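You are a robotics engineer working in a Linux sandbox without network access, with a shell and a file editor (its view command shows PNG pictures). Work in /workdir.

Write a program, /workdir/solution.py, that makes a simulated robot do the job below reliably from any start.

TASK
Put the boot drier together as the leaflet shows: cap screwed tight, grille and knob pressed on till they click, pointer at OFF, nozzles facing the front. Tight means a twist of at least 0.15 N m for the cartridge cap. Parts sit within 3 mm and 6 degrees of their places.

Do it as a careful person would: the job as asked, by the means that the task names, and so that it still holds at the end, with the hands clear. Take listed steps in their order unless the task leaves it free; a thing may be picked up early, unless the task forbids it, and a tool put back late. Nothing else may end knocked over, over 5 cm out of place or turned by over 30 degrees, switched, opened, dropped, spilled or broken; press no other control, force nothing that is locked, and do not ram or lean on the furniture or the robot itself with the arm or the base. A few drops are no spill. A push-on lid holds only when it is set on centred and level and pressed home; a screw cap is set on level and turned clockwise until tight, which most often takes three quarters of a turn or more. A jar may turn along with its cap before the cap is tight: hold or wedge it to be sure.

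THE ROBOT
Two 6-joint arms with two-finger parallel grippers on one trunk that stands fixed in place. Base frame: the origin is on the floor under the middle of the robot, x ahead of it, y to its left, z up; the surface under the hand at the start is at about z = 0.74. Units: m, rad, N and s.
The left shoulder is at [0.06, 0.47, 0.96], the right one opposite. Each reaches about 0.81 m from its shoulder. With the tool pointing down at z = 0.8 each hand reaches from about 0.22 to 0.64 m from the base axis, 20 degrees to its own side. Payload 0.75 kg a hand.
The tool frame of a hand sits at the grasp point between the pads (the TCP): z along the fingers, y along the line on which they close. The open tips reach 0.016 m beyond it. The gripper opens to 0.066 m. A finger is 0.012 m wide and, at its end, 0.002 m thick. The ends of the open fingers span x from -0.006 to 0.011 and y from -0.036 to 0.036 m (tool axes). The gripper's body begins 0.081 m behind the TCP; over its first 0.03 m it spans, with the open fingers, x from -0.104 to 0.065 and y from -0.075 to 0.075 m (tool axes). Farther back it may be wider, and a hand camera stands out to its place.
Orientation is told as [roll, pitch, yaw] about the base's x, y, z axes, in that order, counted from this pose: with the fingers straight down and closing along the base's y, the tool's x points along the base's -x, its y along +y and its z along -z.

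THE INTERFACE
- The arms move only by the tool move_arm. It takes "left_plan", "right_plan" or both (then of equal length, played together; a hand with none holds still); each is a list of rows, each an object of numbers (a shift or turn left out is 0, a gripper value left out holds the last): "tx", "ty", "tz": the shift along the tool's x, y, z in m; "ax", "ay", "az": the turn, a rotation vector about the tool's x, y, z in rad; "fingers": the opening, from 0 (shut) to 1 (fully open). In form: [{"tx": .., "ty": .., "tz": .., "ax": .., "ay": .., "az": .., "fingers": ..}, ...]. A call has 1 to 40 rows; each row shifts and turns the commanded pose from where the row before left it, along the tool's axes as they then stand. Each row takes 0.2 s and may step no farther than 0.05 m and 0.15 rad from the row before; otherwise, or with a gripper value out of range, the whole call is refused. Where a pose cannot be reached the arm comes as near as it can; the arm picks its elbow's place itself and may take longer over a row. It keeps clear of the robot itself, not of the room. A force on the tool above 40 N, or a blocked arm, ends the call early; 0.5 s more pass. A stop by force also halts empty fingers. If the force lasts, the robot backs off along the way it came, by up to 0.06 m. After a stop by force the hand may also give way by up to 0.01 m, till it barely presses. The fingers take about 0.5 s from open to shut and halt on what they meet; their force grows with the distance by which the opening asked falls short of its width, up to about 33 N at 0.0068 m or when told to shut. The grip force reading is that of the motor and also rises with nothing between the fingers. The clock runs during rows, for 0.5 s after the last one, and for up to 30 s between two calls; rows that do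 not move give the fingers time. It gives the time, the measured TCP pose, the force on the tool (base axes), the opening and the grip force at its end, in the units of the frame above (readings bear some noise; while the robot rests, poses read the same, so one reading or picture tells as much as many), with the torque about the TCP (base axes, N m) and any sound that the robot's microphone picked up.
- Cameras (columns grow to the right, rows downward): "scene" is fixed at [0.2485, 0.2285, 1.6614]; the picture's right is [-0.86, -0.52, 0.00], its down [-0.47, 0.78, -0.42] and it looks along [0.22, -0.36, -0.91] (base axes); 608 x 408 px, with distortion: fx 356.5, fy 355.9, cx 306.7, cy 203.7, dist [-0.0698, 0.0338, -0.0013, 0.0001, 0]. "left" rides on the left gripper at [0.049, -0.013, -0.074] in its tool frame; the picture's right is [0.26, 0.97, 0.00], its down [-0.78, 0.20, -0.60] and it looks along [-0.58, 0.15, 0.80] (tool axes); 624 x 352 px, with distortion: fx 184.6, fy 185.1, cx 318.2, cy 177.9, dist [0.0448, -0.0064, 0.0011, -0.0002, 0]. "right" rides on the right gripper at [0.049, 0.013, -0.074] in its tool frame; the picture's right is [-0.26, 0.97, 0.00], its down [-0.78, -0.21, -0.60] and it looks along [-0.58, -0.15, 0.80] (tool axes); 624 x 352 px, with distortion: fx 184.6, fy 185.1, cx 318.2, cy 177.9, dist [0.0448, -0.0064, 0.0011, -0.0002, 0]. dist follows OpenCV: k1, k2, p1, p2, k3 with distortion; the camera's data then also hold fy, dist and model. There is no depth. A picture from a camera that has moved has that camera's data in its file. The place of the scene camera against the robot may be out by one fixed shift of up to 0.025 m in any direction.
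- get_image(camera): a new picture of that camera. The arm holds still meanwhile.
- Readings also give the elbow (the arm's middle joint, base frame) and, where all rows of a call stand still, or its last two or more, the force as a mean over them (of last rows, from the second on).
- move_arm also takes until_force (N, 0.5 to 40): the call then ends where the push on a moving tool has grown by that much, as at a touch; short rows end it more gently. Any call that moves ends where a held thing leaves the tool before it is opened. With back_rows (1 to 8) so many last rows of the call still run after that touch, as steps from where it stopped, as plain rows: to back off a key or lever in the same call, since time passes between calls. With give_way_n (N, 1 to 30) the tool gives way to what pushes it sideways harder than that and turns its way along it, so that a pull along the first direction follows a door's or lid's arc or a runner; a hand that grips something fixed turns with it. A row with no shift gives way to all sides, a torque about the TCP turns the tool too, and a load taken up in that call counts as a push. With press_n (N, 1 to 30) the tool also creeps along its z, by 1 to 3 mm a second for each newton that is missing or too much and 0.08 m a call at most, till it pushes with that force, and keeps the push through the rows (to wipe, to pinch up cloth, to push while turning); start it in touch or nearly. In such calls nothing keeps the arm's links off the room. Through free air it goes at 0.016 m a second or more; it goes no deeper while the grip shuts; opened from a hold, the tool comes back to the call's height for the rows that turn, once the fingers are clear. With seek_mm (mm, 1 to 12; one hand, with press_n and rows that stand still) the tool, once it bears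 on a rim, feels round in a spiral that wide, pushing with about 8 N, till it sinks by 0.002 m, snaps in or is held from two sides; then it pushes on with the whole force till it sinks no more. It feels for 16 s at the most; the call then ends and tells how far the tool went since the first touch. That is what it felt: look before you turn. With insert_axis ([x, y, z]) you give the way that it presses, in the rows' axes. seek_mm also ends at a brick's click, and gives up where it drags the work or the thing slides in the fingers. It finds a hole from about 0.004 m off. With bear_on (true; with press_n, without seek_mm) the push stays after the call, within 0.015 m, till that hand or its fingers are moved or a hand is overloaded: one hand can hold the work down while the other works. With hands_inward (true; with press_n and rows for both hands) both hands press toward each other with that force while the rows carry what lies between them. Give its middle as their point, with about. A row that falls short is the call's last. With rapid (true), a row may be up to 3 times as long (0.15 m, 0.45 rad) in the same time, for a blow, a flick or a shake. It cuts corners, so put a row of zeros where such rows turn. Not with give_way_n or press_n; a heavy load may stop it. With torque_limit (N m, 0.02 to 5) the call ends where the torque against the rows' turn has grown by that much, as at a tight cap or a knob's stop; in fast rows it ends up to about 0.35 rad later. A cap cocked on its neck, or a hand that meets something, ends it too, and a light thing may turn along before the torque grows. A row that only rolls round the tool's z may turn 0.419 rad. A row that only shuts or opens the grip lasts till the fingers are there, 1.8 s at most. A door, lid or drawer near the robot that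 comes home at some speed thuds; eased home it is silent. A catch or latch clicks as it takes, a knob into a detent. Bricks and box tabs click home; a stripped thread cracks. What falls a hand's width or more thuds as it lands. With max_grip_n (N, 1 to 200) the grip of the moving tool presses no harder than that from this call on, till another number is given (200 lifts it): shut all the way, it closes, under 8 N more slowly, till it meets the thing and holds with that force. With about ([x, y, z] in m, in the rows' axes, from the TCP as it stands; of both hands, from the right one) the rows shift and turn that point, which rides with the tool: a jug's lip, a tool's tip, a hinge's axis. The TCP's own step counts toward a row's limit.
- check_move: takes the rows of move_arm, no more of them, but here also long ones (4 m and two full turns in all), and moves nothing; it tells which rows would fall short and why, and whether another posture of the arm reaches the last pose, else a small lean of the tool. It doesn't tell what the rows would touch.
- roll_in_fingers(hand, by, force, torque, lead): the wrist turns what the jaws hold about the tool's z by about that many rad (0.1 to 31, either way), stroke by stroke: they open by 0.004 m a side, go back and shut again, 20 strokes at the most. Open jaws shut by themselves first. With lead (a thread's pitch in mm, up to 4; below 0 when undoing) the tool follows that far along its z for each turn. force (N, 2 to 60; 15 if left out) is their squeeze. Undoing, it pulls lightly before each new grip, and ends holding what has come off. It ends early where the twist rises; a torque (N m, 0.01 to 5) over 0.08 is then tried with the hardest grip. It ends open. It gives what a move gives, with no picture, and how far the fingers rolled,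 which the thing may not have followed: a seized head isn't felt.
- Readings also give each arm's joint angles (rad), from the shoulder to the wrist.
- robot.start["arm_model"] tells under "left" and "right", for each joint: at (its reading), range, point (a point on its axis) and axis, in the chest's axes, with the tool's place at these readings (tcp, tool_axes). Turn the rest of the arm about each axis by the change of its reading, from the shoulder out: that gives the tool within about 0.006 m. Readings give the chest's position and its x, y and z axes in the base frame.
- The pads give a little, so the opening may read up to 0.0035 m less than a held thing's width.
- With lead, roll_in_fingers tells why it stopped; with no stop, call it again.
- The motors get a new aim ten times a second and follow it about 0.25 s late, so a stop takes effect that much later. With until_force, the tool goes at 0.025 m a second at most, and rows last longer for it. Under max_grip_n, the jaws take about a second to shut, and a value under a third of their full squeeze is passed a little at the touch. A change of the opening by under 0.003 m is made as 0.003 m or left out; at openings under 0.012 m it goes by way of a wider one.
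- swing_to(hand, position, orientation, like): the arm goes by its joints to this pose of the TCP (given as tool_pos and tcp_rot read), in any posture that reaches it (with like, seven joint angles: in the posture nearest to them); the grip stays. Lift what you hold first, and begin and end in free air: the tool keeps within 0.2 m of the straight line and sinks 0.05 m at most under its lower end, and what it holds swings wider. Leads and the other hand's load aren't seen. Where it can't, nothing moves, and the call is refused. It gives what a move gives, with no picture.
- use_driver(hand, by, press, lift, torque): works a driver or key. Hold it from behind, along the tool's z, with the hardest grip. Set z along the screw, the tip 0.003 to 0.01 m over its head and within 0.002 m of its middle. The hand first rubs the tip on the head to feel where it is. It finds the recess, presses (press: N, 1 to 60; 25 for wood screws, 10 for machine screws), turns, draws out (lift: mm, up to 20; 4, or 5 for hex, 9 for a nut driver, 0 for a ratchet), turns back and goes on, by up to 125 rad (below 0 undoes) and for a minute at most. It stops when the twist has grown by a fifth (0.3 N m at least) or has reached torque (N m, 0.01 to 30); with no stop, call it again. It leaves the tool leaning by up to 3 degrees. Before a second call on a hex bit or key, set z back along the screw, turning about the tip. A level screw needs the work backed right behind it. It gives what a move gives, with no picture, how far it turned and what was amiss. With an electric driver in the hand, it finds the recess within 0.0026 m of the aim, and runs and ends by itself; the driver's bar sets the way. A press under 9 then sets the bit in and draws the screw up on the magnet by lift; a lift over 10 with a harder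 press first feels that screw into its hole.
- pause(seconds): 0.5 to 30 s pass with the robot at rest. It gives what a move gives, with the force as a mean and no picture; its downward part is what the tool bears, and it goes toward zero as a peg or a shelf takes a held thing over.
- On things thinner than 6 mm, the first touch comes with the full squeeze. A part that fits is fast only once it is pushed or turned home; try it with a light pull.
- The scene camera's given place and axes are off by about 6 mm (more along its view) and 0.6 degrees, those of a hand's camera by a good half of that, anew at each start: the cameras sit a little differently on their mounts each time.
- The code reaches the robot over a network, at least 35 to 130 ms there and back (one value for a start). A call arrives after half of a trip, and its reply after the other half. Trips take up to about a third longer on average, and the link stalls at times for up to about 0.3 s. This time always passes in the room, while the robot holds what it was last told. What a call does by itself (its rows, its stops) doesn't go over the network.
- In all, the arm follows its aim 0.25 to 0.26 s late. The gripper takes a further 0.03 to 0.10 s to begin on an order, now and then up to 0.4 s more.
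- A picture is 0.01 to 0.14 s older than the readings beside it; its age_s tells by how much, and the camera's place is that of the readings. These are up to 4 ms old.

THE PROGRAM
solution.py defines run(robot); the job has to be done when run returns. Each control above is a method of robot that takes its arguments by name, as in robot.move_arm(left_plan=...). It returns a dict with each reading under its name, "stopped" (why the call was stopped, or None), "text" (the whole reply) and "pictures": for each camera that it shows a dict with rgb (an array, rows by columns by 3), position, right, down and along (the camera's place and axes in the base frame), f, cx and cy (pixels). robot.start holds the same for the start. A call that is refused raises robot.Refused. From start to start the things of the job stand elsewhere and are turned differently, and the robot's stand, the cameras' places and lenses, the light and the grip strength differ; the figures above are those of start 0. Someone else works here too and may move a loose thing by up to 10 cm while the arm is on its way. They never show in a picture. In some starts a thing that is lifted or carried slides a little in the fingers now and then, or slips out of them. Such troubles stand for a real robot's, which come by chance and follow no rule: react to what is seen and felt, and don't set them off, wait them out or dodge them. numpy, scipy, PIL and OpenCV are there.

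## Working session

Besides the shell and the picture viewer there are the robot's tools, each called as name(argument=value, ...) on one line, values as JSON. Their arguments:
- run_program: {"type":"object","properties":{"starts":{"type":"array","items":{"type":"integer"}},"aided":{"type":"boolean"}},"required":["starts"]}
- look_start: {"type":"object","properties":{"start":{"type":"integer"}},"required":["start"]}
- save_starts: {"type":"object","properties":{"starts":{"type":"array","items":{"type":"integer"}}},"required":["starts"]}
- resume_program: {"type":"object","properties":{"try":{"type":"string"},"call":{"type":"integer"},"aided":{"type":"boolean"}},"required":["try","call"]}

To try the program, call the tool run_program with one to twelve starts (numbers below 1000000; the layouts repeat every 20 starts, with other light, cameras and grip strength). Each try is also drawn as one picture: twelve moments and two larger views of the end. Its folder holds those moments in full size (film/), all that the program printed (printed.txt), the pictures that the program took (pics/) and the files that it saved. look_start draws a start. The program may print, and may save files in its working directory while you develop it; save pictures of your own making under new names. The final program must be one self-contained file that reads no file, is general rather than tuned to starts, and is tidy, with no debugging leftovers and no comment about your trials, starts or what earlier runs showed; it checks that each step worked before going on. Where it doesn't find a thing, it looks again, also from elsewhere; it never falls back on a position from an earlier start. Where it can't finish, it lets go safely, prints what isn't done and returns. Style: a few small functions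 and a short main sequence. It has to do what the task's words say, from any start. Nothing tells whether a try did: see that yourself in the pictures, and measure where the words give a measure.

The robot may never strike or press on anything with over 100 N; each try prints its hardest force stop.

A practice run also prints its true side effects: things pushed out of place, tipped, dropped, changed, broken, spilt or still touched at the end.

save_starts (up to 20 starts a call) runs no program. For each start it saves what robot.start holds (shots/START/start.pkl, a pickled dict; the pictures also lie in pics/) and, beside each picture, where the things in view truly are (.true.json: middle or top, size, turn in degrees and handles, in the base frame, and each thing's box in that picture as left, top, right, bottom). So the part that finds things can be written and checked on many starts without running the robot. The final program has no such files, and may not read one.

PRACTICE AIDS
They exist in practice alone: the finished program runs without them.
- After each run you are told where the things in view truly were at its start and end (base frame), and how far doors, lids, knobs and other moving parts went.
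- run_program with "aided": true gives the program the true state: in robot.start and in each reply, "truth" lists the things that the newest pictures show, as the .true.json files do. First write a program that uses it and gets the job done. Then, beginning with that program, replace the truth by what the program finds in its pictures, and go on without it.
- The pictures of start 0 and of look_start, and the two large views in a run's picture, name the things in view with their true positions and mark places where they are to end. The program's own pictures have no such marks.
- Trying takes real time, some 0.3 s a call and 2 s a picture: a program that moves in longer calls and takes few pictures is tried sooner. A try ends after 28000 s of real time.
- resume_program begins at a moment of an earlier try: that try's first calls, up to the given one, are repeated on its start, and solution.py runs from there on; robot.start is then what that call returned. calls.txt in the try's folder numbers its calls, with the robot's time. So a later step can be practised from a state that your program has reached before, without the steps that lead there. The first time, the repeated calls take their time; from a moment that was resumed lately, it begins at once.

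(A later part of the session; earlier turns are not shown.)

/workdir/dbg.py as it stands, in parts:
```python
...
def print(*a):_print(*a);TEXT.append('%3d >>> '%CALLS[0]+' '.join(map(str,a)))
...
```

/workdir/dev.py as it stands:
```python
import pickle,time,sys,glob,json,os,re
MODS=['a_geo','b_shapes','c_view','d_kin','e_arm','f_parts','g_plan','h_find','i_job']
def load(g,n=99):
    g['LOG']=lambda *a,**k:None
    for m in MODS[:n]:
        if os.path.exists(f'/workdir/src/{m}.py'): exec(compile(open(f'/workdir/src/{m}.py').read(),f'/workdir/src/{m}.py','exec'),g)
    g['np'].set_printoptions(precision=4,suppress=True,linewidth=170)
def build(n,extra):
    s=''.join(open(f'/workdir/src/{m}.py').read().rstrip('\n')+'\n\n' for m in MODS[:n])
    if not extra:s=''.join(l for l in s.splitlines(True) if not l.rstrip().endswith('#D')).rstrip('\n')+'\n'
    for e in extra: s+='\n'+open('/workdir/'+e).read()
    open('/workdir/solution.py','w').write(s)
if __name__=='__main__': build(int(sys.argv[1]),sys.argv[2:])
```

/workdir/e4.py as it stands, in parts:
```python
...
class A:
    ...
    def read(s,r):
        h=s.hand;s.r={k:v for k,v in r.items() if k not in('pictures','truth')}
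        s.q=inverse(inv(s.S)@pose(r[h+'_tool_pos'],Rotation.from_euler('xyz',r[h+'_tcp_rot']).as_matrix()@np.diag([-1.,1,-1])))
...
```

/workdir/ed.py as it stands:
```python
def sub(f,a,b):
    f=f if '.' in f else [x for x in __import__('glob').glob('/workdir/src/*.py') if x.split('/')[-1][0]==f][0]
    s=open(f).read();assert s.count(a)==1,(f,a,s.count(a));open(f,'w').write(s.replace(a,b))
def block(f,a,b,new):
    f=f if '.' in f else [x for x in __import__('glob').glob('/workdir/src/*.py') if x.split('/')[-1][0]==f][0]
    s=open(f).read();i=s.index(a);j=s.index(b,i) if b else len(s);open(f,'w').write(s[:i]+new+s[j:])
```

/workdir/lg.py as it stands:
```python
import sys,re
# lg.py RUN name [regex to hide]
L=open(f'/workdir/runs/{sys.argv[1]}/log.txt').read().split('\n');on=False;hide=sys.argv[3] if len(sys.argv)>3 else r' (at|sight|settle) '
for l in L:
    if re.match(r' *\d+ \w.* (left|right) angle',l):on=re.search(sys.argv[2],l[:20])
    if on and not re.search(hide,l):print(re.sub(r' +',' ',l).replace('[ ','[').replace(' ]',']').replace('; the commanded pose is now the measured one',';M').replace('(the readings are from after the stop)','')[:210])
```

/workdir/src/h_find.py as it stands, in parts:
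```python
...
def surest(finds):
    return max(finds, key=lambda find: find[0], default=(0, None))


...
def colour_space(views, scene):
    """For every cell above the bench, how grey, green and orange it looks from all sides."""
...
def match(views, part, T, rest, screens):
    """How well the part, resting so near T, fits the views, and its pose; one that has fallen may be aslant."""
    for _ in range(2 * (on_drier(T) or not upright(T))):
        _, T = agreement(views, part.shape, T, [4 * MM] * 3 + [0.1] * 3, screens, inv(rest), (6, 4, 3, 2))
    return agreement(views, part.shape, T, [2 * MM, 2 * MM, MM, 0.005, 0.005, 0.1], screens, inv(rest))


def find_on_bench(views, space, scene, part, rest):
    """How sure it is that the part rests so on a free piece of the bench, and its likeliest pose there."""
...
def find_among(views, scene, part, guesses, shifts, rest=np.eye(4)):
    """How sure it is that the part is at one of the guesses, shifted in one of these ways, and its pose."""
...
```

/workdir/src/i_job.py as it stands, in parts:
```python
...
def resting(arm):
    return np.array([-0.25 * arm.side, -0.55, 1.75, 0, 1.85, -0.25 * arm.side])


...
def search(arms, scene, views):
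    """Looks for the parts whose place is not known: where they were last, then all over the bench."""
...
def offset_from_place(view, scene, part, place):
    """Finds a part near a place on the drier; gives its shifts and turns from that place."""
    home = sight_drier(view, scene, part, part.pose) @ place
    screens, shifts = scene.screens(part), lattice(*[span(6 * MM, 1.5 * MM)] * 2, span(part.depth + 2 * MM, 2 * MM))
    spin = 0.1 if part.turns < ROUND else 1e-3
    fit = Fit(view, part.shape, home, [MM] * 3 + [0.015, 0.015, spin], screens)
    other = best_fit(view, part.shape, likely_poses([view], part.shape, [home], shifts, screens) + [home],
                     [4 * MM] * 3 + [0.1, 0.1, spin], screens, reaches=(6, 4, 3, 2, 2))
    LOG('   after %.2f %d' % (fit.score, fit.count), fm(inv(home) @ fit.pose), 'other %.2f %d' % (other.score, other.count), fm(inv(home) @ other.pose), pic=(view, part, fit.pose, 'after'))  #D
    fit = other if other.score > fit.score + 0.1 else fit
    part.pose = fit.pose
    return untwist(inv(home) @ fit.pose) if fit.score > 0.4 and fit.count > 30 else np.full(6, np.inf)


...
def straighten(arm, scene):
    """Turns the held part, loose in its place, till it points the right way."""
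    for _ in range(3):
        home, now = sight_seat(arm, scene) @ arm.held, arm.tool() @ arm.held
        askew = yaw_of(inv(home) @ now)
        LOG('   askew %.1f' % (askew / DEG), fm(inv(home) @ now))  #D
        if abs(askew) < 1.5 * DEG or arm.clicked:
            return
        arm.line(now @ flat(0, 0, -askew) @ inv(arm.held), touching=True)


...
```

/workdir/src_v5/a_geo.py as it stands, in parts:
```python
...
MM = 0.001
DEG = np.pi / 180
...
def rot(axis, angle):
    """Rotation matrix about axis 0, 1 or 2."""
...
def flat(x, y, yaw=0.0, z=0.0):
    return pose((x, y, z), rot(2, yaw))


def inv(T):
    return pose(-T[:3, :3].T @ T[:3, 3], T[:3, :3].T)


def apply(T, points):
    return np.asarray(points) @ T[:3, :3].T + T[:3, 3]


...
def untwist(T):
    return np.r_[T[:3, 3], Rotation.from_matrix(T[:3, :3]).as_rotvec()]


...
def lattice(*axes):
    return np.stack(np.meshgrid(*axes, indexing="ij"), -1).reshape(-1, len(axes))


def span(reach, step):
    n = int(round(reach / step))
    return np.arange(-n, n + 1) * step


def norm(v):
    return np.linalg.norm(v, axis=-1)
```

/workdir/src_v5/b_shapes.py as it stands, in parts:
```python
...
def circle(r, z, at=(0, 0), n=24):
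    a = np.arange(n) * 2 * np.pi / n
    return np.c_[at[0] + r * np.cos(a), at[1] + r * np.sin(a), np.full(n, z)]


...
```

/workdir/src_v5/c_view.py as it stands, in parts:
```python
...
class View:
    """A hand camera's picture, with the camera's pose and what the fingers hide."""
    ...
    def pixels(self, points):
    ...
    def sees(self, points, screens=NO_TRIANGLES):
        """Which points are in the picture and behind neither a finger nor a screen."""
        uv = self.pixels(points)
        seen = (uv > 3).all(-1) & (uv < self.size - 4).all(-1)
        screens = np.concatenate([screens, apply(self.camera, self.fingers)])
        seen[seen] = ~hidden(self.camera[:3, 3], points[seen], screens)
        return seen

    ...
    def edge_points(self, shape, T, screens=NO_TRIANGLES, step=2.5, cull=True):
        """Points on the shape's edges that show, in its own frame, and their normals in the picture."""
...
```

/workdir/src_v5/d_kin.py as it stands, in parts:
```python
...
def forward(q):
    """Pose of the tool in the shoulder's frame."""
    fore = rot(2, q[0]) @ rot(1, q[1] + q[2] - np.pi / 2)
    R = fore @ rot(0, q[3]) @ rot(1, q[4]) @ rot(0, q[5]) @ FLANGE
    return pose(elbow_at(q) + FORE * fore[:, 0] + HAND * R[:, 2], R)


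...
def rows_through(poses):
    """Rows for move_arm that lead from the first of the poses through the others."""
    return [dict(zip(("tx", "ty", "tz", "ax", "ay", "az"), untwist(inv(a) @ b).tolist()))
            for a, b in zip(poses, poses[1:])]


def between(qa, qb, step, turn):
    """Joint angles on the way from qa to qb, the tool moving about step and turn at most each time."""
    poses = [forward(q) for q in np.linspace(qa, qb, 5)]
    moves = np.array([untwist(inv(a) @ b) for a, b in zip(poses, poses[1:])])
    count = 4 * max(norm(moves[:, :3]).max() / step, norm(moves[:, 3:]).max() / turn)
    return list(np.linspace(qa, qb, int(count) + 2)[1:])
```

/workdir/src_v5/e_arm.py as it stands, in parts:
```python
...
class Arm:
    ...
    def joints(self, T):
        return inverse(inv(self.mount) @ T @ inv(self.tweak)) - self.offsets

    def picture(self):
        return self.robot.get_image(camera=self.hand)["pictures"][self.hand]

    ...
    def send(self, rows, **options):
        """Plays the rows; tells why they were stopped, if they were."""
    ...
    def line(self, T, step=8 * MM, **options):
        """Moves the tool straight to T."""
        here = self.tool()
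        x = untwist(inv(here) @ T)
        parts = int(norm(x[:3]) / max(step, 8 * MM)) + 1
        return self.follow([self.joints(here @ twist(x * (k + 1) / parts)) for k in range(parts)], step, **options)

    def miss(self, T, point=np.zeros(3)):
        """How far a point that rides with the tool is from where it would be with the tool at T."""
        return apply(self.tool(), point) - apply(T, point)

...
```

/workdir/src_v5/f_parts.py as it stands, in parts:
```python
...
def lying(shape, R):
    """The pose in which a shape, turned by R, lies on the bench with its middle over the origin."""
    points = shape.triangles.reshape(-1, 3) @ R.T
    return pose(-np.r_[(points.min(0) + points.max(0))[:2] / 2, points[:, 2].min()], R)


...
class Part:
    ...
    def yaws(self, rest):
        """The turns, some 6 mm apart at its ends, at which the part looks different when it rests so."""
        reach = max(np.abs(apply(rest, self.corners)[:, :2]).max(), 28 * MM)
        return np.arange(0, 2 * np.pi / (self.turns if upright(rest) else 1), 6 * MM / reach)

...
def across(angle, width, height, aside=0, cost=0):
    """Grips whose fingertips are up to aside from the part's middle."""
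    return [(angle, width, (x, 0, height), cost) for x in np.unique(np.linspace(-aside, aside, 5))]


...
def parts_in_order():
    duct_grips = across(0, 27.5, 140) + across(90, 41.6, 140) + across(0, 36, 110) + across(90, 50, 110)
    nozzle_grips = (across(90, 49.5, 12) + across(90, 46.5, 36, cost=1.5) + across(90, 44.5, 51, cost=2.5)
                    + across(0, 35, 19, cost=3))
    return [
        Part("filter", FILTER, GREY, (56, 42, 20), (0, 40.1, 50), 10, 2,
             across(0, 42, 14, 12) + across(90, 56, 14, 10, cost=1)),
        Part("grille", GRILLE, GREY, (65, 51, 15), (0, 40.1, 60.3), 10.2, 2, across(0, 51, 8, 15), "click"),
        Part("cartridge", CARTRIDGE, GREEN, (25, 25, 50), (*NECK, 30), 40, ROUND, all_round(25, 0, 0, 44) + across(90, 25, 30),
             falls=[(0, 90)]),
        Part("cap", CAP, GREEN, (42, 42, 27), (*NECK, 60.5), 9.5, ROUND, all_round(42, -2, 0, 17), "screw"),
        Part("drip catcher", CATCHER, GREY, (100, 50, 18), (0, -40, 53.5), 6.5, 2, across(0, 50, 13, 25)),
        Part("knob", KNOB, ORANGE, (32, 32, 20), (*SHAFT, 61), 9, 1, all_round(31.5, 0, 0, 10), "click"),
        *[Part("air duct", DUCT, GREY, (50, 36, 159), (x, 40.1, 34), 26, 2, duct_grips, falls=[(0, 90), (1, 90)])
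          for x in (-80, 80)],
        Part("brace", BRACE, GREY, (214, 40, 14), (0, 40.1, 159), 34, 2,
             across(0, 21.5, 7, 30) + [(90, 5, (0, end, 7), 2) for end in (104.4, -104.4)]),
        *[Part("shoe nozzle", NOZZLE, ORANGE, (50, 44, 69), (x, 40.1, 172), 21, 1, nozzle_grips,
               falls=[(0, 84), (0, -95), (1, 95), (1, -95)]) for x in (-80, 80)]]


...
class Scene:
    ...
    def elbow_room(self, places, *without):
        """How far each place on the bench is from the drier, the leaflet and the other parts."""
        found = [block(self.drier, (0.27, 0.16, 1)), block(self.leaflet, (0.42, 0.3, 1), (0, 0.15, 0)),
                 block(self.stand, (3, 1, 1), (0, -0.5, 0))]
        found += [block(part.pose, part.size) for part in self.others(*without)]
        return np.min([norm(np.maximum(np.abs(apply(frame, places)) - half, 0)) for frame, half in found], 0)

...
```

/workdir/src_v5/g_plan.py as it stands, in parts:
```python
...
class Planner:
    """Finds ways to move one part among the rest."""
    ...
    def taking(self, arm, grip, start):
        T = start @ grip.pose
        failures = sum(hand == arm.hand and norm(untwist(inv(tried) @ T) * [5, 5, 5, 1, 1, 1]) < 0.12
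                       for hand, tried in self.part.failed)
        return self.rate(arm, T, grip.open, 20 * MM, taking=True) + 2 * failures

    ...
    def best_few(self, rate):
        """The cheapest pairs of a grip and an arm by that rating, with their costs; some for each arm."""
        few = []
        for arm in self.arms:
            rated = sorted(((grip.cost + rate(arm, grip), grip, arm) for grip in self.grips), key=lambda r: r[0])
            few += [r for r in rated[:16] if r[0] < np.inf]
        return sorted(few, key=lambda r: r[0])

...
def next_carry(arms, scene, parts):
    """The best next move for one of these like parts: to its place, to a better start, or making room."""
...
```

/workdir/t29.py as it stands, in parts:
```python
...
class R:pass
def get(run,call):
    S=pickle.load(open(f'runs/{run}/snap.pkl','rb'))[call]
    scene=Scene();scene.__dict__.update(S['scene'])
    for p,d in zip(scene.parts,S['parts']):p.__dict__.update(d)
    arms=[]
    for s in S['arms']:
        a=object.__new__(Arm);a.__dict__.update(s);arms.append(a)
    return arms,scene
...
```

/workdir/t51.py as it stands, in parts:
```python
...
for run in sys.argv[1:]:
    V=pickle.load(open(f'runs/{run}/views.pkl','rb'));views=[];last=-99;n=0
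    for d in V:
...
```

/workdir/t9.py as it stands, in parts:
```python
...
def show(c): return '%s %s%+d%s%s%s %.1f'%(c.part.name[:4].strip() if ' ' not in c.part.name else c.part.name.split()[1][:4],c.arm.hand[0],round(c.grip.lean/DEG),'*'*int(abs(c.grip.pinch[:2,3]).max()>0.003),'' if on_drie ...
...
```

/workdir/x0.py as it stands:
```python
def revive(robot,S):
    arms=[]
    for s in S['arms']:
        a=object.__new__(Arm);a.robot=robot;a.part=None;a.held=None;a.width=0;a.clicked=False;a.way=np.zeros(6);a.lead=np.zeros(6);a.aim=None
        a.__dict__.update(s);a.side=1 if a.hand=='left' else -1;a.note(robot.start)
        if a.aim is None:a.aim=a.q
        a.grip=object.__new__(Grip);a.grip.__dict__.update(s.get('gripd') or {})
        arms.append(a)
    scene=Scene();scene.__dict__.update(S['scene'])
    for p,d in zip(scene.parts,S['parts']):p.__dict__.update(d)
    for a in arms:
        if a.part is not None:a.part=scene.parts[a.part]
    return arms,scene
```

View /workdir/v/a.png

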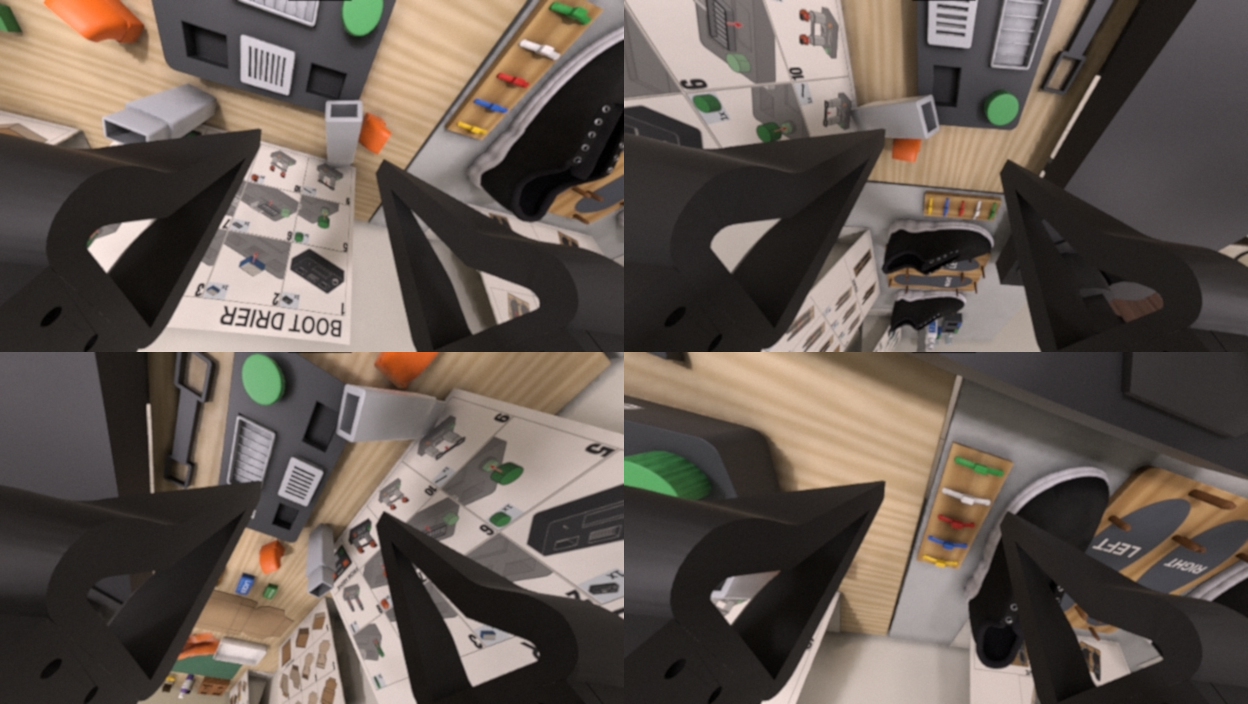

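```bash
cd /workdir && for a in "162 grille" "179 grille" "164 knob" "167 knob"; do set -- $a; echo "=== $1"; python3 lg.py 031_start$1 $2 'arrive|settle| at | sight |drier' | sed 's/ slid .*\] *#/ #/; s/ other .*\] *#/ #/' | cut -c1-150; done
```

```text
=== 162
 59 grille left angle 180 w 51 h 8 aside 8 ahead 0 lean -8 open 66 cost 0.4 to [0. 40.1 60.3 0.]
 70 shut 50.3 of 51.0
 73 held 0.86 608 [-0.4 0.1 0.1 0. 0.4 0.1] #11
 75 held 0.89 608 [-0. -0. 0. -0. -0.3 -0.] #12
 81 dip [0.1 1.3 -3.3] [3.6, -4.4, 3.2]
 82 held 0.90 608 [0. -0. -0. -0. 0.1 0.] #13
 82 askew -0.5 [0.1 1.5 6.6 0.2 -0.2 -0.5]
 83 press 14 [-9.7 44.1 85.5] [8.3, -9.1, 17.3] False
 84 press 22 [-9.4 44.5 85.1] [3.3, -1.7, 24.1] False
 85 press 30 [-8.7 45.3 84.9] [-1.6, 5.0, 32.2] False
 88 on top right angle 105 w 0 h 23 aside 0 ahead 0 lean 8 open 0
 91 after 0.43 459 [-0.1 0.7 0.6 -0.3 -0.2 -0.9] #14
 93 after 0.44 409 [-0.3 0.6 0.9 -0.2 0.1 -0.8] #15
 93 >>> Trying again: the grille doesn't sit right for pressing
 93 grille right angle 180 w 51 h 8 aside 0 ahead 0 lean 8 open 66 cost 0.1 to [0. 40.1 60.3 0.]
104 shut 50.3 of 51.0
107 held 0.87 708 [-0.1 -0. -0.2 0.2 0.2 0.2] #20
109 held 0.88 708 [-0. -0. -0. -0.1 -0.1 0.] #21
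115 dip [-2.4 2. 1.6] [-3.4, -3.9, 2.4]
116 [move_arm] the right tool went since the first touch: [-0.0035, -0.0032, -0.0046]
116 seek [-1.1 0.5 -10.]
117 held 0.90 710 [-0.1 -0. 0.4 0.3 0.5 0.] #22
117 askew -0.8 [-1. 0.1 1. 1.1 0.7 -0.9]
118 press 14 [-0.4 41.1 81.8] [5.6, 1.3, 17.0] False
119 [move_arm] heard: snap
119 press 22 [0.1 40.9 81.] [1.8, -4.3, 24.9] True
123 after 0.94 447 [0.2 0.1 0.1 0.4 0.3 -0.9] #23
=== 179
 59 grille left angle 180 w 51 h 8 aside -15 ahead 0 lean 28 open 66 cost 1.7 to [0. 40.1 60.3 180.]
 71 shut 50.2 of 51.0
 74 held 0.64 567 [0.1 -0.2 -0.9 -0.1 -0.8 -0.6] slid 0.92 571 [0.5 -0. 1.2 0.1 0.2 -0.2] !SLID #11
 76 held 0.92 569 [0.2 0. -0.1 -0. -0. 0.] #12
 82 [move_arm] stopped in row 4 (left hand): the force on the tool changed by as much as was asked; the commanded pose now lies on the row's line, as 
 82 dip [-0.3 -0. -0.7] [-6.3, 5.1, -0.6]
 83 seek [0.8 0.2 -8.4]
 84 held 0.93 566 [0.3 -0.2 -0. -0.2 0.7 0.3] #13
 84 askew -1.7 [-1.3 -0.3 1.3 0.7 0.4 -1.8]
 86 held 0.93 566 [-0.3 0.2 0.2 -0.1 0.2 -0.2] #14
 86 askew 0.1 [-2.9 -3. 13.7 -1. 0.8 0.1]
 87 press 14 [-11.7 46.9 94.4] [2.6, -0.1, 6.6] False
 88 press 22 [-5.3 50.8 92.9] [-5.3, 7.6, 20.2] False
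 89 press 30 [-0.6 54.5 90.2] [2.0, 1.2, 27.1] False
 92 on top right angle 120 w 0 h 23 aside 0 ahead 0 lean -15 open 0
 95 after 0.39 394 [0.2 0. 0.9 -0.1 0. 2.7] #15
 97 after 0.41 384 [0.3 -0. 0.7 -0. 0.1 3.] #16
100 from [0.6 38.4 102.1]
101 press 14 [-1.7 41. 101.2] [9.2, 10.1, 18.0] False
102 press 22 [-4.4 44. 100.8] [7.1, 6.7, 23.1] False
103 press 30 [-8. 48.2 100.5] [7.9, 7.6, 31.4] False
105 shove [-6.3 46.8 100.7] [-2.5, -1.8, 24.4] False
108 after 0.35 448 [0.3 0.2 0.2 0.1 0.1 0.4] #17
110 after 0.38 390 [0.6 0.1 0.3 0. 0.2 0.1] #18
110 >>> Trying again: the grille doesn't click
110 grille right angle 180 w 51 h 8 aside 8 ahead 0 lean -28 open 66 cost 1.0 to [0. 40.1 60.3 180.]
122 shut 50.2 of 51.0
125 held 0.59 575 [-0.4 -0.1 0.6 0.4 1.8 -0.3] slid 0.77 555 [9.6 -0.1 -1.1 0.2 4.4 -0.3] !SLID #23
127 held 0.78 555 [0.2 -0. -0.1 0. 1. -0.1] #24
131 dip [1.6 0.4 -7.] [-4.1, -3.1, 1.3]
132 held 0.87 555 [-0.1 0. 0. -0.2 -0.3 0.] #25
132 askew 0.1 [-1.7 -0.9 3.3 0.3 0.4 0.1]
133 [move_arm] heard: snap
133 press 14 [-0.1 42.9 82.7] [4.2, 0.2, 19.3] True
137 after 0.91 404 [-0.1 -0.3 0.2 0.2 0.1 -0.1] #26
=== 164
205 knob right angle 225 w 32 h 10 aside 0 ahead 0 lean -8 open 48 cost 0.1 to [97.2 -44. 61. 0.]
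216 shut 30.2 of 31.5
219 held 0.76 172 [-0.5 0.1 0.5 0.1 0.7 0.] #41
221 held 0.75 172 [-0. 0. 0.1 0.1 0.2 -0.1] #42
227 dip [-1. 0.6 -0.2] [-7.7, -8.4, 5.4]
228 [move_arm] the right tool went since the first touch: [-0.0003, -0.001, -0.0081] / stopped in row 3 (right hand): it sank and bears again, or is h
228 seek [-0.3 0.6 -8.3]
229 held 0.82 172 [-0.1 -0. 0.2 0.4 0.2 0.7] #43
229 askew 0.9 [-0.3 0.7 1. 0.3 0.7 0.9]
230 press 6 [93.4 -46.1 85.] [-0.5, 0.0, 12.4] False
232 held 0.81 172 [-0. 0. 0. 0.1 0.1 -0.1] #44
232 askew 0.8 [-0.3 0.6 1.1 0.4 0.6 0.8]
233 press 12 [93.4 -46.1 84.8] [-2.5, -2.8, 16.9] False
236 on top right angle 30 w 0 h 28 aside 0 ahead 0 lean 0 open 0
238 after 0.85 115 [0.2 -0.5 -0.3 -0. 0.1 4.] #45
240 after 0.88 104 [0.2 -0.6 -0.2 -0. 0.2 4.3] #46
240 >>> Trying again: the knob doesn't sit right for pressing
240 knob right angle 180 w 32 h 10 aside 0 ahead 0 lean 0 open 48 cost 0.0 to [97.2 -44. 61. 0.]
251 shut 29.5 of 31.5
254 held 0.79 164 [0.1 0.1 -0.5 -0.3 0.4 1.] #51
256 held 0.80 164 [-0. 0. 0.3 -0.1 -0. -0.6] #52
258 dip [0.5 -0.8 -6.5] [-1.0, -1.8, 3.6]
259 held 0.84 164 [-0. -0. 0.1 0. -0.1 -0.1] #53
259 askew -0.0 [0.6 -0.8 2.9 -0.3 -0.1 -0.]
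260 press 6 [94.3 -42.9 85.2] [0.2, -0.3, 13.5] False
262 held 0.82 164 [0. 0. -0. -0. -0.1 0.] #54
262 askew 0.1 [-0.1 -0.4 1. -0.1 0.1 0.1]
263 press 12 [94.3 -42.8 84.9] [-1.2, -2.2, 18.1] False
266 on top right angle 30 w 0 h 28 aside 0 ahead 0 lean 0 open 0
268 after 0.85 115 [0.3 -0.4 -0.2 0.1 0.2 -0.4] #55
272 from [97.5 -42.7 104.]
273 [move_arm] heard: snap
273 press 14 [96.4 -40.9 97.3] [-2.5, -4.4, 20.9] True
277 after 0.87 108 [0.1 -0.2 0.1 0. 0.3 -0.] #56
=== 167
223 knob right angle 165 w 32 h 10 aside 0 ahead 0 lean -8 open 48 cost 0.1 to [97.2 -44. 61. 0.]
234 shut 30.8 of 31.5
237 held 0.77 163 [-0.3 0.1 0.5 -0.1 0.5 -0.1] #46
239 held 0.75 163 [-0. 0. 0. -0. 0.2 -0.4] #47
245 dip [-1.4 1.2 -1.4] [5.0, 3.6, 13.8]
246 [move_arm] the right tool went since the first touch: [-0.0006, -0.0009, -0.0065] / stopped in row 3 (right hand): it sank and bears again, or is 
246 seek [-0.4 0.4 -7.9]
247 held 0.52 166 [-1. 0.1 1.4 0.2 0.4 6.8] slid 0.80 167 [-0.1 0. 0.3 0.4 7.6 -0.1] !SLID #48
247 askew -0.3 [0.7 -0.1 1.6 -2.2 -7.1 -0.4]
248 press 6 [92.7 -40.7 85.7] [-1.2, 1.3, 13.3] False
250 held 0.81 164 [-0. 0. 0.1 0.2 -0.1 -0.2] #49
250 askew -0.5 [0.7 -0.1 1.5 -2.2 -6.9 -0.6]
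251 press 12 [92.5 -40.5 84.8] [-3.8, -3.5, 16.2] False
254 on top right angle 15 w 0 h 28 aside 0 ahead 0 lean 0 open 0
256 after 0.74 114 [-0.8 0.3 0. 0.1 0.3 -5.3] #50
258 after 0.76 102 [-0.7 0.3 -0.1 -0.1 0.3 -4.4] #51
258 >>> Trying again: the knob doesn't sit right for pressing
258 knob right angle 180 w 32 h 10 aside 0 ahead 0 lean 0 open 48 cost 0.0 to [97.2 -44. 61. 0.]
269 shut 29.7 of 31.5
272 held 0.78 150 [-0.1 0.1 -0.9 -0.4 0.1 1.4] #56
274 held 0.73 151 [-0.1 0. 0.4 -0.3 -0.1 -1.] #57
278 dip [-0. 1.1 -1.1] [2.6, 1.6, 18.1]
279 [move_arm] the right tool went since the first touch: [-0.0006, 0.0001, -0.0072] / stopped in row 3 (right hand): it sank and bears again, or is h
279 seek [0.1 0.4 -8.3]
280 held 0.80 151 [-0. -0. 0.3 -0.1 -0.1 -0.9] #58
280 askew -0.9 [-0.1 0.5 1.7 0.3 0.5 -0.9]
281 press 6 [97.3 -41.9 86.6] [-0.7, -1.1, 13.8] False
283 held 0.81 154 [0. 0. -0.1 -0.1 0.1 0.4] #59
283 askew -0.5 [-0.2 0.4 1.5 0.5 0.4 -0.5]
284 [move_arm] heard: snap
284 press 12 [97.1 -42.2 85.7] [-3.6, -3.9, 16.4] True
288 after 0.89 113 [0.1 -0.1 0.2 0.1 -0.3 -0.4] #60
```

```bash
cd /workdir && cat > t52.py <<'E'
import glob,re,numpy as np,collections
H=collections.defaultdict(list);J=[];A=collections.defaultdict(list)
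for f in sorted(glob.glob('runs/02[4589]*/log.txt')+glob.glob('runs/03*/log.txt')):
    name=None;prev=None;L=open(f).read().split('\n')
    for i,l in enumerate(L):
        m=re.match(r' *\d+ (\w.*?) (left|right) angle',l)
        if m:name=m.group(1);prev=None
        m=re.search(r'askew (\S+) \[(.*)\]',l)
        if m:
            x=np.array(m.group(2).split(),float)
            if prev is None:H[name].append(x[2])
            elif abs(prev[0])>=1.5:J.append((name,prev[0],float(m.group(1)),np.round(x[:3]-prev[1][:3],1)))
            prev=(float(m.group(1)),x)
        m=re.search(r'after (\S+) (\d+) .* other (\S+) ',l)
        if m:A[name].append(max(float(m.group(1)),float(m.group(3)) if float(m.group(3))>float(m.group(1))+0.1 else 0))
for k,v in H.items():print(k,np.sort(v))
for j in J:print(j)
for k,v in A.items():print(k,len(v),np.sort(v)[:16],np.median(v))
E
python3 t52.py
```

```text
grille [-4.7  1.   1.3  1.4  2.3  2.4  2.6  3.3  3.3  3.4  3.7  3.9  3.9  3.9
  3.9  4.   4.1  4.1  4.2  4.2  4.2  4.4  4.4  4.4  4.5  4.6  4.8  5.
  5.   5.1  5.2  5.3  5.4  5.4  5.6  5.6  5.7  5.7  5.7  5.8  5.9  6.1
  6.3  6.5  6.6  6.7  7.5  7.5  7.8 10.9]
knob [-0.3  0.3  0.4  0.5  0.7  0.7  0.7  0.7  0.9  1.   1.   1.   1.1  1.1
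  1.2  1.4  1.6  1.6  1.6  1.7  1.7  1.7  1.8  2.1  2.2  2.5  2.9  3.
  3.1  3.3  3.3  3.7  3.8  3.8  4.   4.   4.   4.1  4.1  4.2  4.3  4.3
  4.6  4.7  5.   5.8  5.8]
('knob', 3.4, 0.1, array([-0.1,  0. ,  1.1]))
('knob', -1.8, -0.2, array([ 0.1, -0. ,  0.2]))
('knob', 2.5, -0.0, array([0.4, 0. , 0. ]))
('knob', 1.6, 0.1, array([-0.3, -0.3,  3.4]))
('knob', -3.3, -0.0, array([ 0.4, -0.2,  0.7]))
('grille', 2.5, 0.2, array([-0.6, -3. , -4.8]))
('knob', 3.2, 0.1, array([-0.4,  0.1,  3.3]))
('knob', 2.3, -0.4, array([-0.3, -0.4,  1.4]))
('grille', -1.7, 0.1, array([-1.6, -2.7, 12.4]))
filter 55 [0.51 0.62 0.7  0.71 0.73 0.75 0.76 0.77 0.77 0.77 0.78 0.78 0.78 0.79
 0.79 0.8 ] 0.84
grille 77 [0.35 0.38 0.39 0.41 0.51 0.6  0.61 0.64 0.69 0.7  0.71 0.71 0.73 0.75
 0.76 0.77] 0.9
cartridge 55 [0.57 0.68 0.69 0.72 0.77 0.77 0.8  0.8  0.8  0.82 0.82 0.83 0.83 0.84
 0.85 0.85] 0.89
cap 48 [0.6  0.82 0.83 0.84 0.84 0.84 0.85 0.85 0.86 0.87 0.87 0.87 0.87 0.87
 0.87 0.87] 0.89
drip catcher 44 [0.55 0.59 0.59 0.62 0.66 0.67 0.69 0.71 0.72 0.72 0.75 0.76 0.78 0.78
 0.78 0.79] 0.81
knob 86 [0.74 0.74 0.74 0.74 0.75 0.76 0.76 0.76 0.77 0.78 0.78 0.78 0.78 0.78
 0.78 0.78] 0.82
air duct 79 [0.59 0.6  0.6  0.61 0.62 0.63 0.65 0.66 0.67 0.67 0.67 0.68 0.69 0.69
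 0.69 0.69] 0.73
brace 38 [0.59 0.6  0.61 0.62 0.62 0.64 0.64 0.64 0.64 0.64 0.64 0.65 0.66 0.66
 0.66 0.66] 0.68
shoe nozzle 77 [0.61 0.62 0.63 0.65 0.65 0.66 0.66 0.67 0.68 0.68 0.68 0.7  0.71 0.72
 0.72 0.72] 0.79
```

```bash
cd /workdir && cat > e24.py <<'E'
from ed import *
sub('f','(0, 40.1, 60.3), 10.2, 2,','(0, 40.1, 60.3), 7, 2,')
sub('i','arm.line(now @ flat(0, 0, -askew) @ inv(arm.held), touching=True)','arm.nudge(now @ flat(0, 0, -askew) @ inv(arm.held))')
sub('i','fit.score > 0.4 and fit.count > 30','fit.score > 0.45 and fit.count > 30')
sub('e','''    def miss(self''','''    def nudge(self, T):
        """A small move to T, with the joints' aims leading as they did before."""
        path = between(self.q, self.joints(T), 8 * MM, 0.05)
        path, self.aim = [self.q] + path + path[-1:], self.aim + path[-1] - self.q
        self.send(rows_through([forward(q) for q in path]))

    def miss(self''')
E
python3 e24.py; cat > t53.py <<'E'
from t29 import *
def fm(T):x=untwist(T);return np.r_[x[:3]*1000,x[3:]/DEG].round(0)
run,c0=sys.argv[1],int(sys.argv[2])
V=[d for d in pickle.load(open(f'runs/{run}/views.pkl','rb')) if d['call']>=c0]
views=[View(d['pic'],d['cam'],d['fingers'],d['wood']) for d in V[:int(sys.argv[3])]]
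arms,scene=get(run,V[0]['call']);part=[p for p in scene.parts if p.pose is None][0]
space=colour_space(views,scene);F=[]
for ax in(0,1):
  for ang in(45,60,75,90,105,120,135):
    t=time.time();s,T=find_on_bench(views,space,scene,part,lying(part.shape,rot(ax,ang*DEG)));F.append((s,T))
    print(ax,ang,'%.2f'%s,T is not None and (apply(T,[0,0,0.08])*1000).round(),T is not None and T[:3,2].round(2),'%.0fs'%(time.time()-t),flush=True)
s,T=surest(F);pickle.dump(T,open('T.pkl','wb'))
out=[]
for v in views[:4]:
    im=np.asarray(v.picture['rgb']).copy();pts,_=v.edge_points(part.shape,T)
    for u in v.pixels(apply(T,pts)):cv2.circle(im,tuple(np.rint(u).astype(int)),0,(255,0,255),-1)
    out.append(im)
out+=[out[0]*0]*(4-len(out))
cv2.imwrite('v/a.png',np.vstack([np.hstack(out[i:i+2]) for i in range(0,4,2)])[...,::-1])
E
python3 t53.py 031_start166 257 3
```

```text
0 45 0.34 [146. 157.  69.] [0.53 0.45 0.72] 2s
0 60 0.36 [155. 152.  55.] [0.83 0.19 0.52] 1s
0 75 0.35 [-325.  152.   35.] [0.09 0.97 0.22] 1s
0 90 0.37 [-338.  151.   18.] [-0.07 -0.99 -0.13] 1s
0 105 0.42 [-326.  144.   35.] [-0.1   0.98 -0.18] 1s
0 120 0.41 [153. 158.  54.] [-0.62 -0.58 -0.53] 1s
0 135 0.37 [-304.   92.   67.] [-0.74  0.04 -0.68] 1s
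1 45 0.32 [-361.  100.   74.] [-0.63  0.29  0.72] 2s
1 60 0.28 [158. 157.  61.] [-0.84 -0.27  0.48] 1s
1 75 0.34 [178. 157.  45.] [-0.95 -0.23  0.23] 1s
1 90 0.44 [194. 167.  26.] [-0.8  -0.59 -0.04] 1s
1 105 0.35 [189. 150.  40.] [ 0.88  0.39 -0.28] 1s
1 120 0.42 [-337.   89.   54.] [-0.84  0.03 -0.54] 1s
1 135 0.38 [-299.   84.   72.] [-0.7   0.01 -0.71] 1s
```

```bash
cd /workdir && cat > t54.py <<'E'
from t29 import *
def fm(T):x=untwist(T);return np.r_[x[:3]*1000,x[3:]/DEG].round(0)
out=[];R={}
for a in sys.argv[1:]:
    run,c0=a.split(':');c0=int(c0)
    V=[d for d in pickle.load(open(f'runs/{run}/views.pkl','rb')) if d['call']>=c0]
    V=[d for d in V[:3] if d['call']<V[0]['call']+12]
    views=[View(d['pic'],d['cam'],d['fingers'],d['wood']) for d in V]
    arms,scene=get(run,V[0]['call']);part=[p for p in scene.parts if p.pose is None][0];F=[];t=time.time()
    print(run,len(V),part.name,part.lost_at)
    spots=lattice(span(0.16,0.007),span(0.16,0.007),[0])+part.lost_at*[1,1,0]
    spots=spots[(norm((spots-part.lost_at)[:,:2])<0.17)&(scene.elbow_room(spots)>0)]
    for ax in(0,1):
      for ang in(45,60,75,90,105,120,135):
        rest=lying(part.shape,rot(ax,ang*DEG))
        s,T=find_among(views,scene,part,[flat(0,0,yaw)@rest for yaw in part.yaws(rest)[::2]],spots,rest);F.append((s,T))
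    print((np.array([f[0] for f in F])*100).astype(int),'%.0fs'%(time.time()-t),len(spots))
    s,T=surest(F);print('%.2f'%s,(apply(T,[0,0,0.08])*1000).round(),T[:3,2].round(2),T[2,:2].round(2),flush=True);R[run]=(V[0]['call'],T)
    for v in views[:2]:
        im=np.asarray(v.picture['rgb']).copy();pts,_=v.edge_points(part.shape,T)
        for u in v.pixels(apply(T,pts)):cv2.circle(im,tuple(np.rint(u).astype(int)),0,(255,0,255),-1)
        out.append(im)
pickle.dump(R,open('T.pkl','wb'))
cv2.imwrite('v/a.png',np.vstack([np.hstack(out[i:i+2]) for i in range(0,len(out),2)])[...,::-1])
E
python3 t54.py 031_start166:257 029_start151:295 030_start156:240 030_start157:255
```

```text
031_start166 3 air duct [-0.0757  0.0421  0.094 ]
[37 38 44 36 41 73 47 30 35 33  0 36 32 34] 20s 1086
0.73 [-133.  124.   59.] [-0.28  0.8  -0.52] [0.07 0.85]
029_start151 2 air duct [-0.2514  0.1303  0.1095]
[40 25 16 39 26 32 34 35 30 22 27 28 30 29] 63s 1656
0.40 [-321.    3.   64.] [ 0.05 -0.77  0.64] [-0.05  0.77]
030_start156 2 air duct [-0.0786  0.0396  0.1204]
[31 34 33 38 41 53 40 34 23 53 39 51 35 39] 14s 1074
0.54 [-138.  161.   51.] [-0.15 -0.82 -0.56] [0.03 0.83]
030_start157 2 air duct [0.1725 0.0825 0.1051]
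[37 82 82 40 43 53 53 38 45 50 48 49 38 45] 19s 1354
0.83 [209.  77.  45.] [-0.76 -0.53  0.37] [-0.01  0.93]
```

View /workdir/v/a.png

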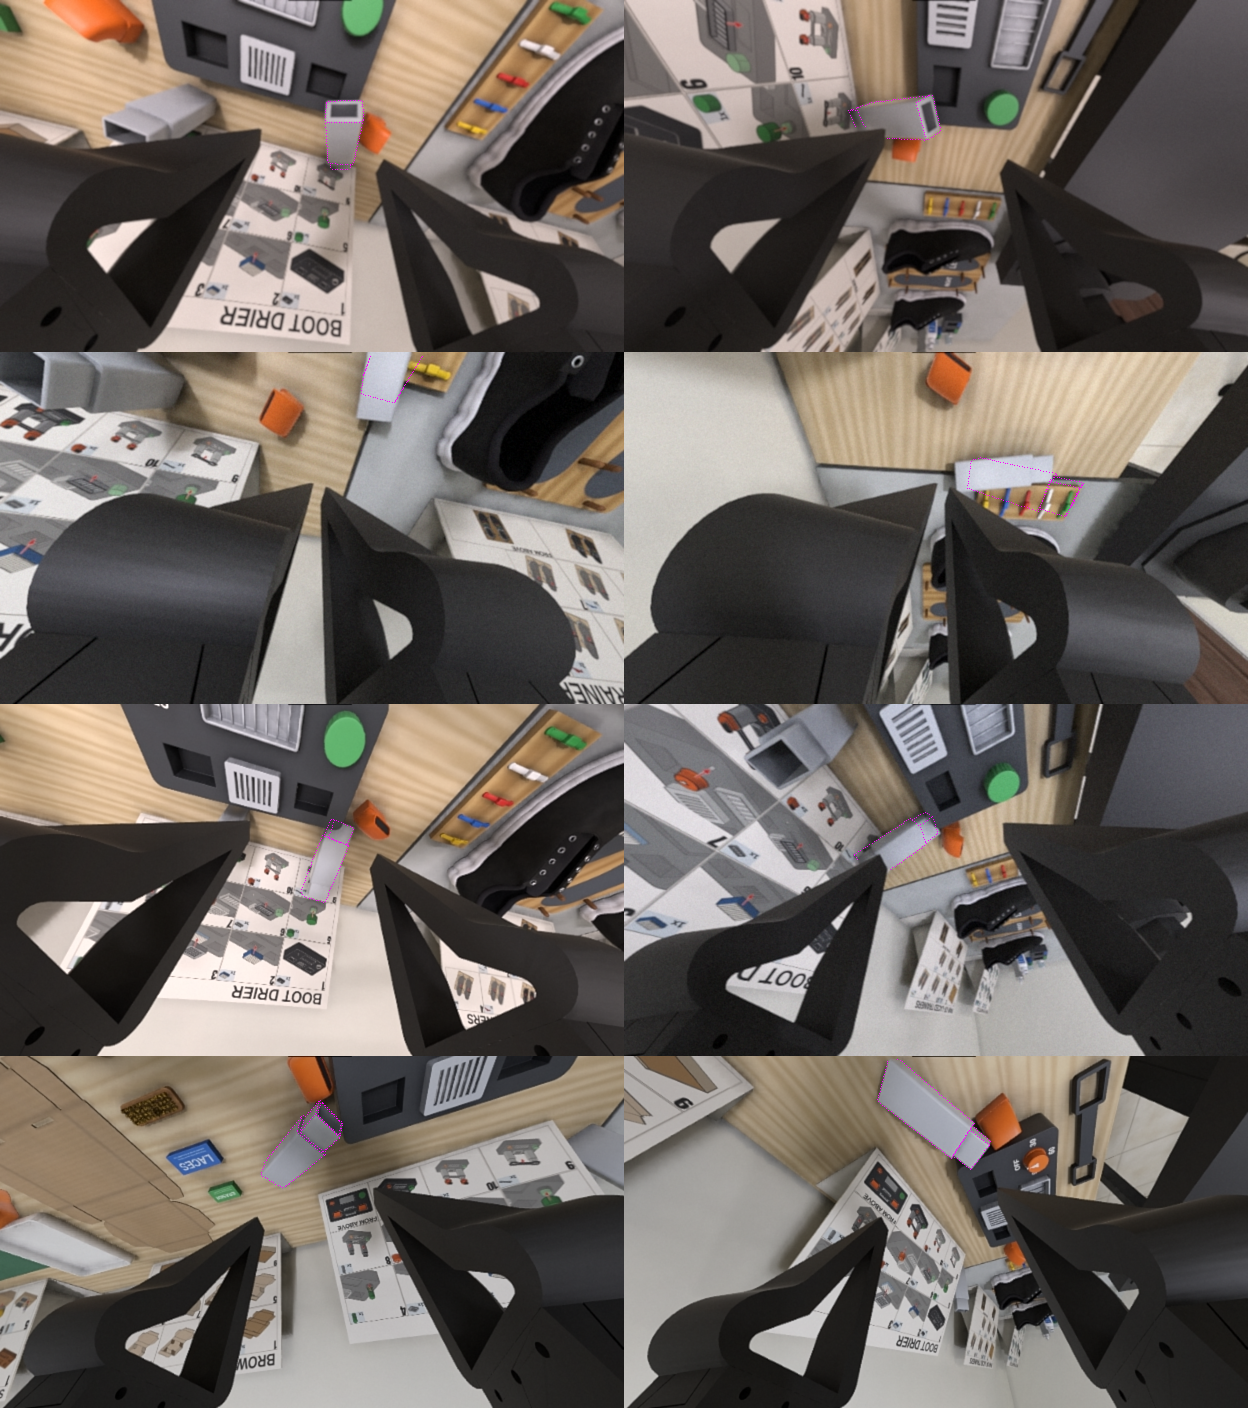

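```bash
cd /workdir && cat > t55.py <<'E'
from t29 import *
out=[]
for run,c0,pt in(('029_start150',198,(-0.276,-0.043,0.02)),('029_start145',220,(0.112,-0.11,0.02)),('029_start161',90,(-0.214,0.012,0.01)),('029_start144',280,(-0.1,-0.03,0.06))):
    V=[d for d in pickle.load(open(f'runs/{run}/views.pkl','rb')) if d['call']>=c0][:8];row=[]
    views=[View(d['pic'],d['cam'],d['fingers'],d['wood']) for d in V]
    views=sorted([v for v in views if v.sees(np.array([pt]))[0]],key=lambda v:norm(v.camera[:3,3]-pt))[:2]
    for v in views:
        u=v.pixels(np.array([pt]))[0];row.append(cv2.resize(cv2.getRectSubPix(np.asarray(v.picture['rgb']),(80,80),tuple(map(float,u))),None,fx=4,fy=4,interpolation=cv2.INTER_CUBIC))
    row+=[np.zeros((320,320,3),np.uint8)]*(2-len(row));out.append(np.vstack(row))
cv2.imwrite('v/a.png',np.hstack(out)[...,::-1])
E
python3 t55.py; cat > t56.py <<'E'
from t29 import *
from t9 import show
R=pickle.load(open('T.pkl','rb'))
for run in('031_start166','030_start156','030_start157'):
    call,T=R[run];arms,scene=get(run,call);part=[p for p in scene.parts if p.pose is None][0];part.pose,part.lost_at=T,None
    for a in arms:a.q=resting(a)
    part.grips=part.grips+sum([across(0,36,h)+across(90,50,h) for h in(30,70)],[])
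    t=time.time();P=Planner(arms,scene,part);print(run,len(P.grips))
    few=P.best_few(lambda arm,grip:P.taking(arm,grip,T));print([('%.1f'%c,g.desc[6:],a.hand) for c,g,a in few[:4]],len(few))
    c=next_carry(arms,scene,[part]);print(c.arm and (show(c),c.grip.desc),'%.0fs'%(time.time()-t),flush=True)
E
python3 t56.py
```

```text
031_start166 64
[] 0
None 4s
030_start156 64
[('3.5', '90 w 50 h 70 aside 0 ahead 0 lean -100 open 66', 'left'), ('3.7', '270 w 50 h 70 aside 0 ahead 0 lean 100 open 66', 'left'), ('3.7', '90 w 50 h 70 aside 0 ahead 0 lean -90 open 66', 'left'), ('3.7', '270 w 50 h 70 aside 0 ahead 0 lean 90 open 66', 'left')] 16
('duct l-100 LAY-181,-91 8.4', 'angle 90 w 50 h 70 aside 0 ahead 0 lean -100 open 66') 14s
030_start157 128
[('1.4', '90 w 50 h 70 aside 0 ahead 0 lean -60 open 66', 'right'), ('1.5', '270 w 50 h 70 aside 0 ahead 0 lean 60 open 66', 'right'), ('1.6', '90 w 50 h 70 aside 0 ahead 0 lean -70 open 66', 'right'), ('1.6', '270 w 50 h 70 aside 0 ahead 0 lean 70 open 66', 'right')] 16
('duct r-60 VIA280,-60 1.4', 'angle 90 w 50 h 70 aside 0 ahead 0 lean -60 open 66') 2s
```

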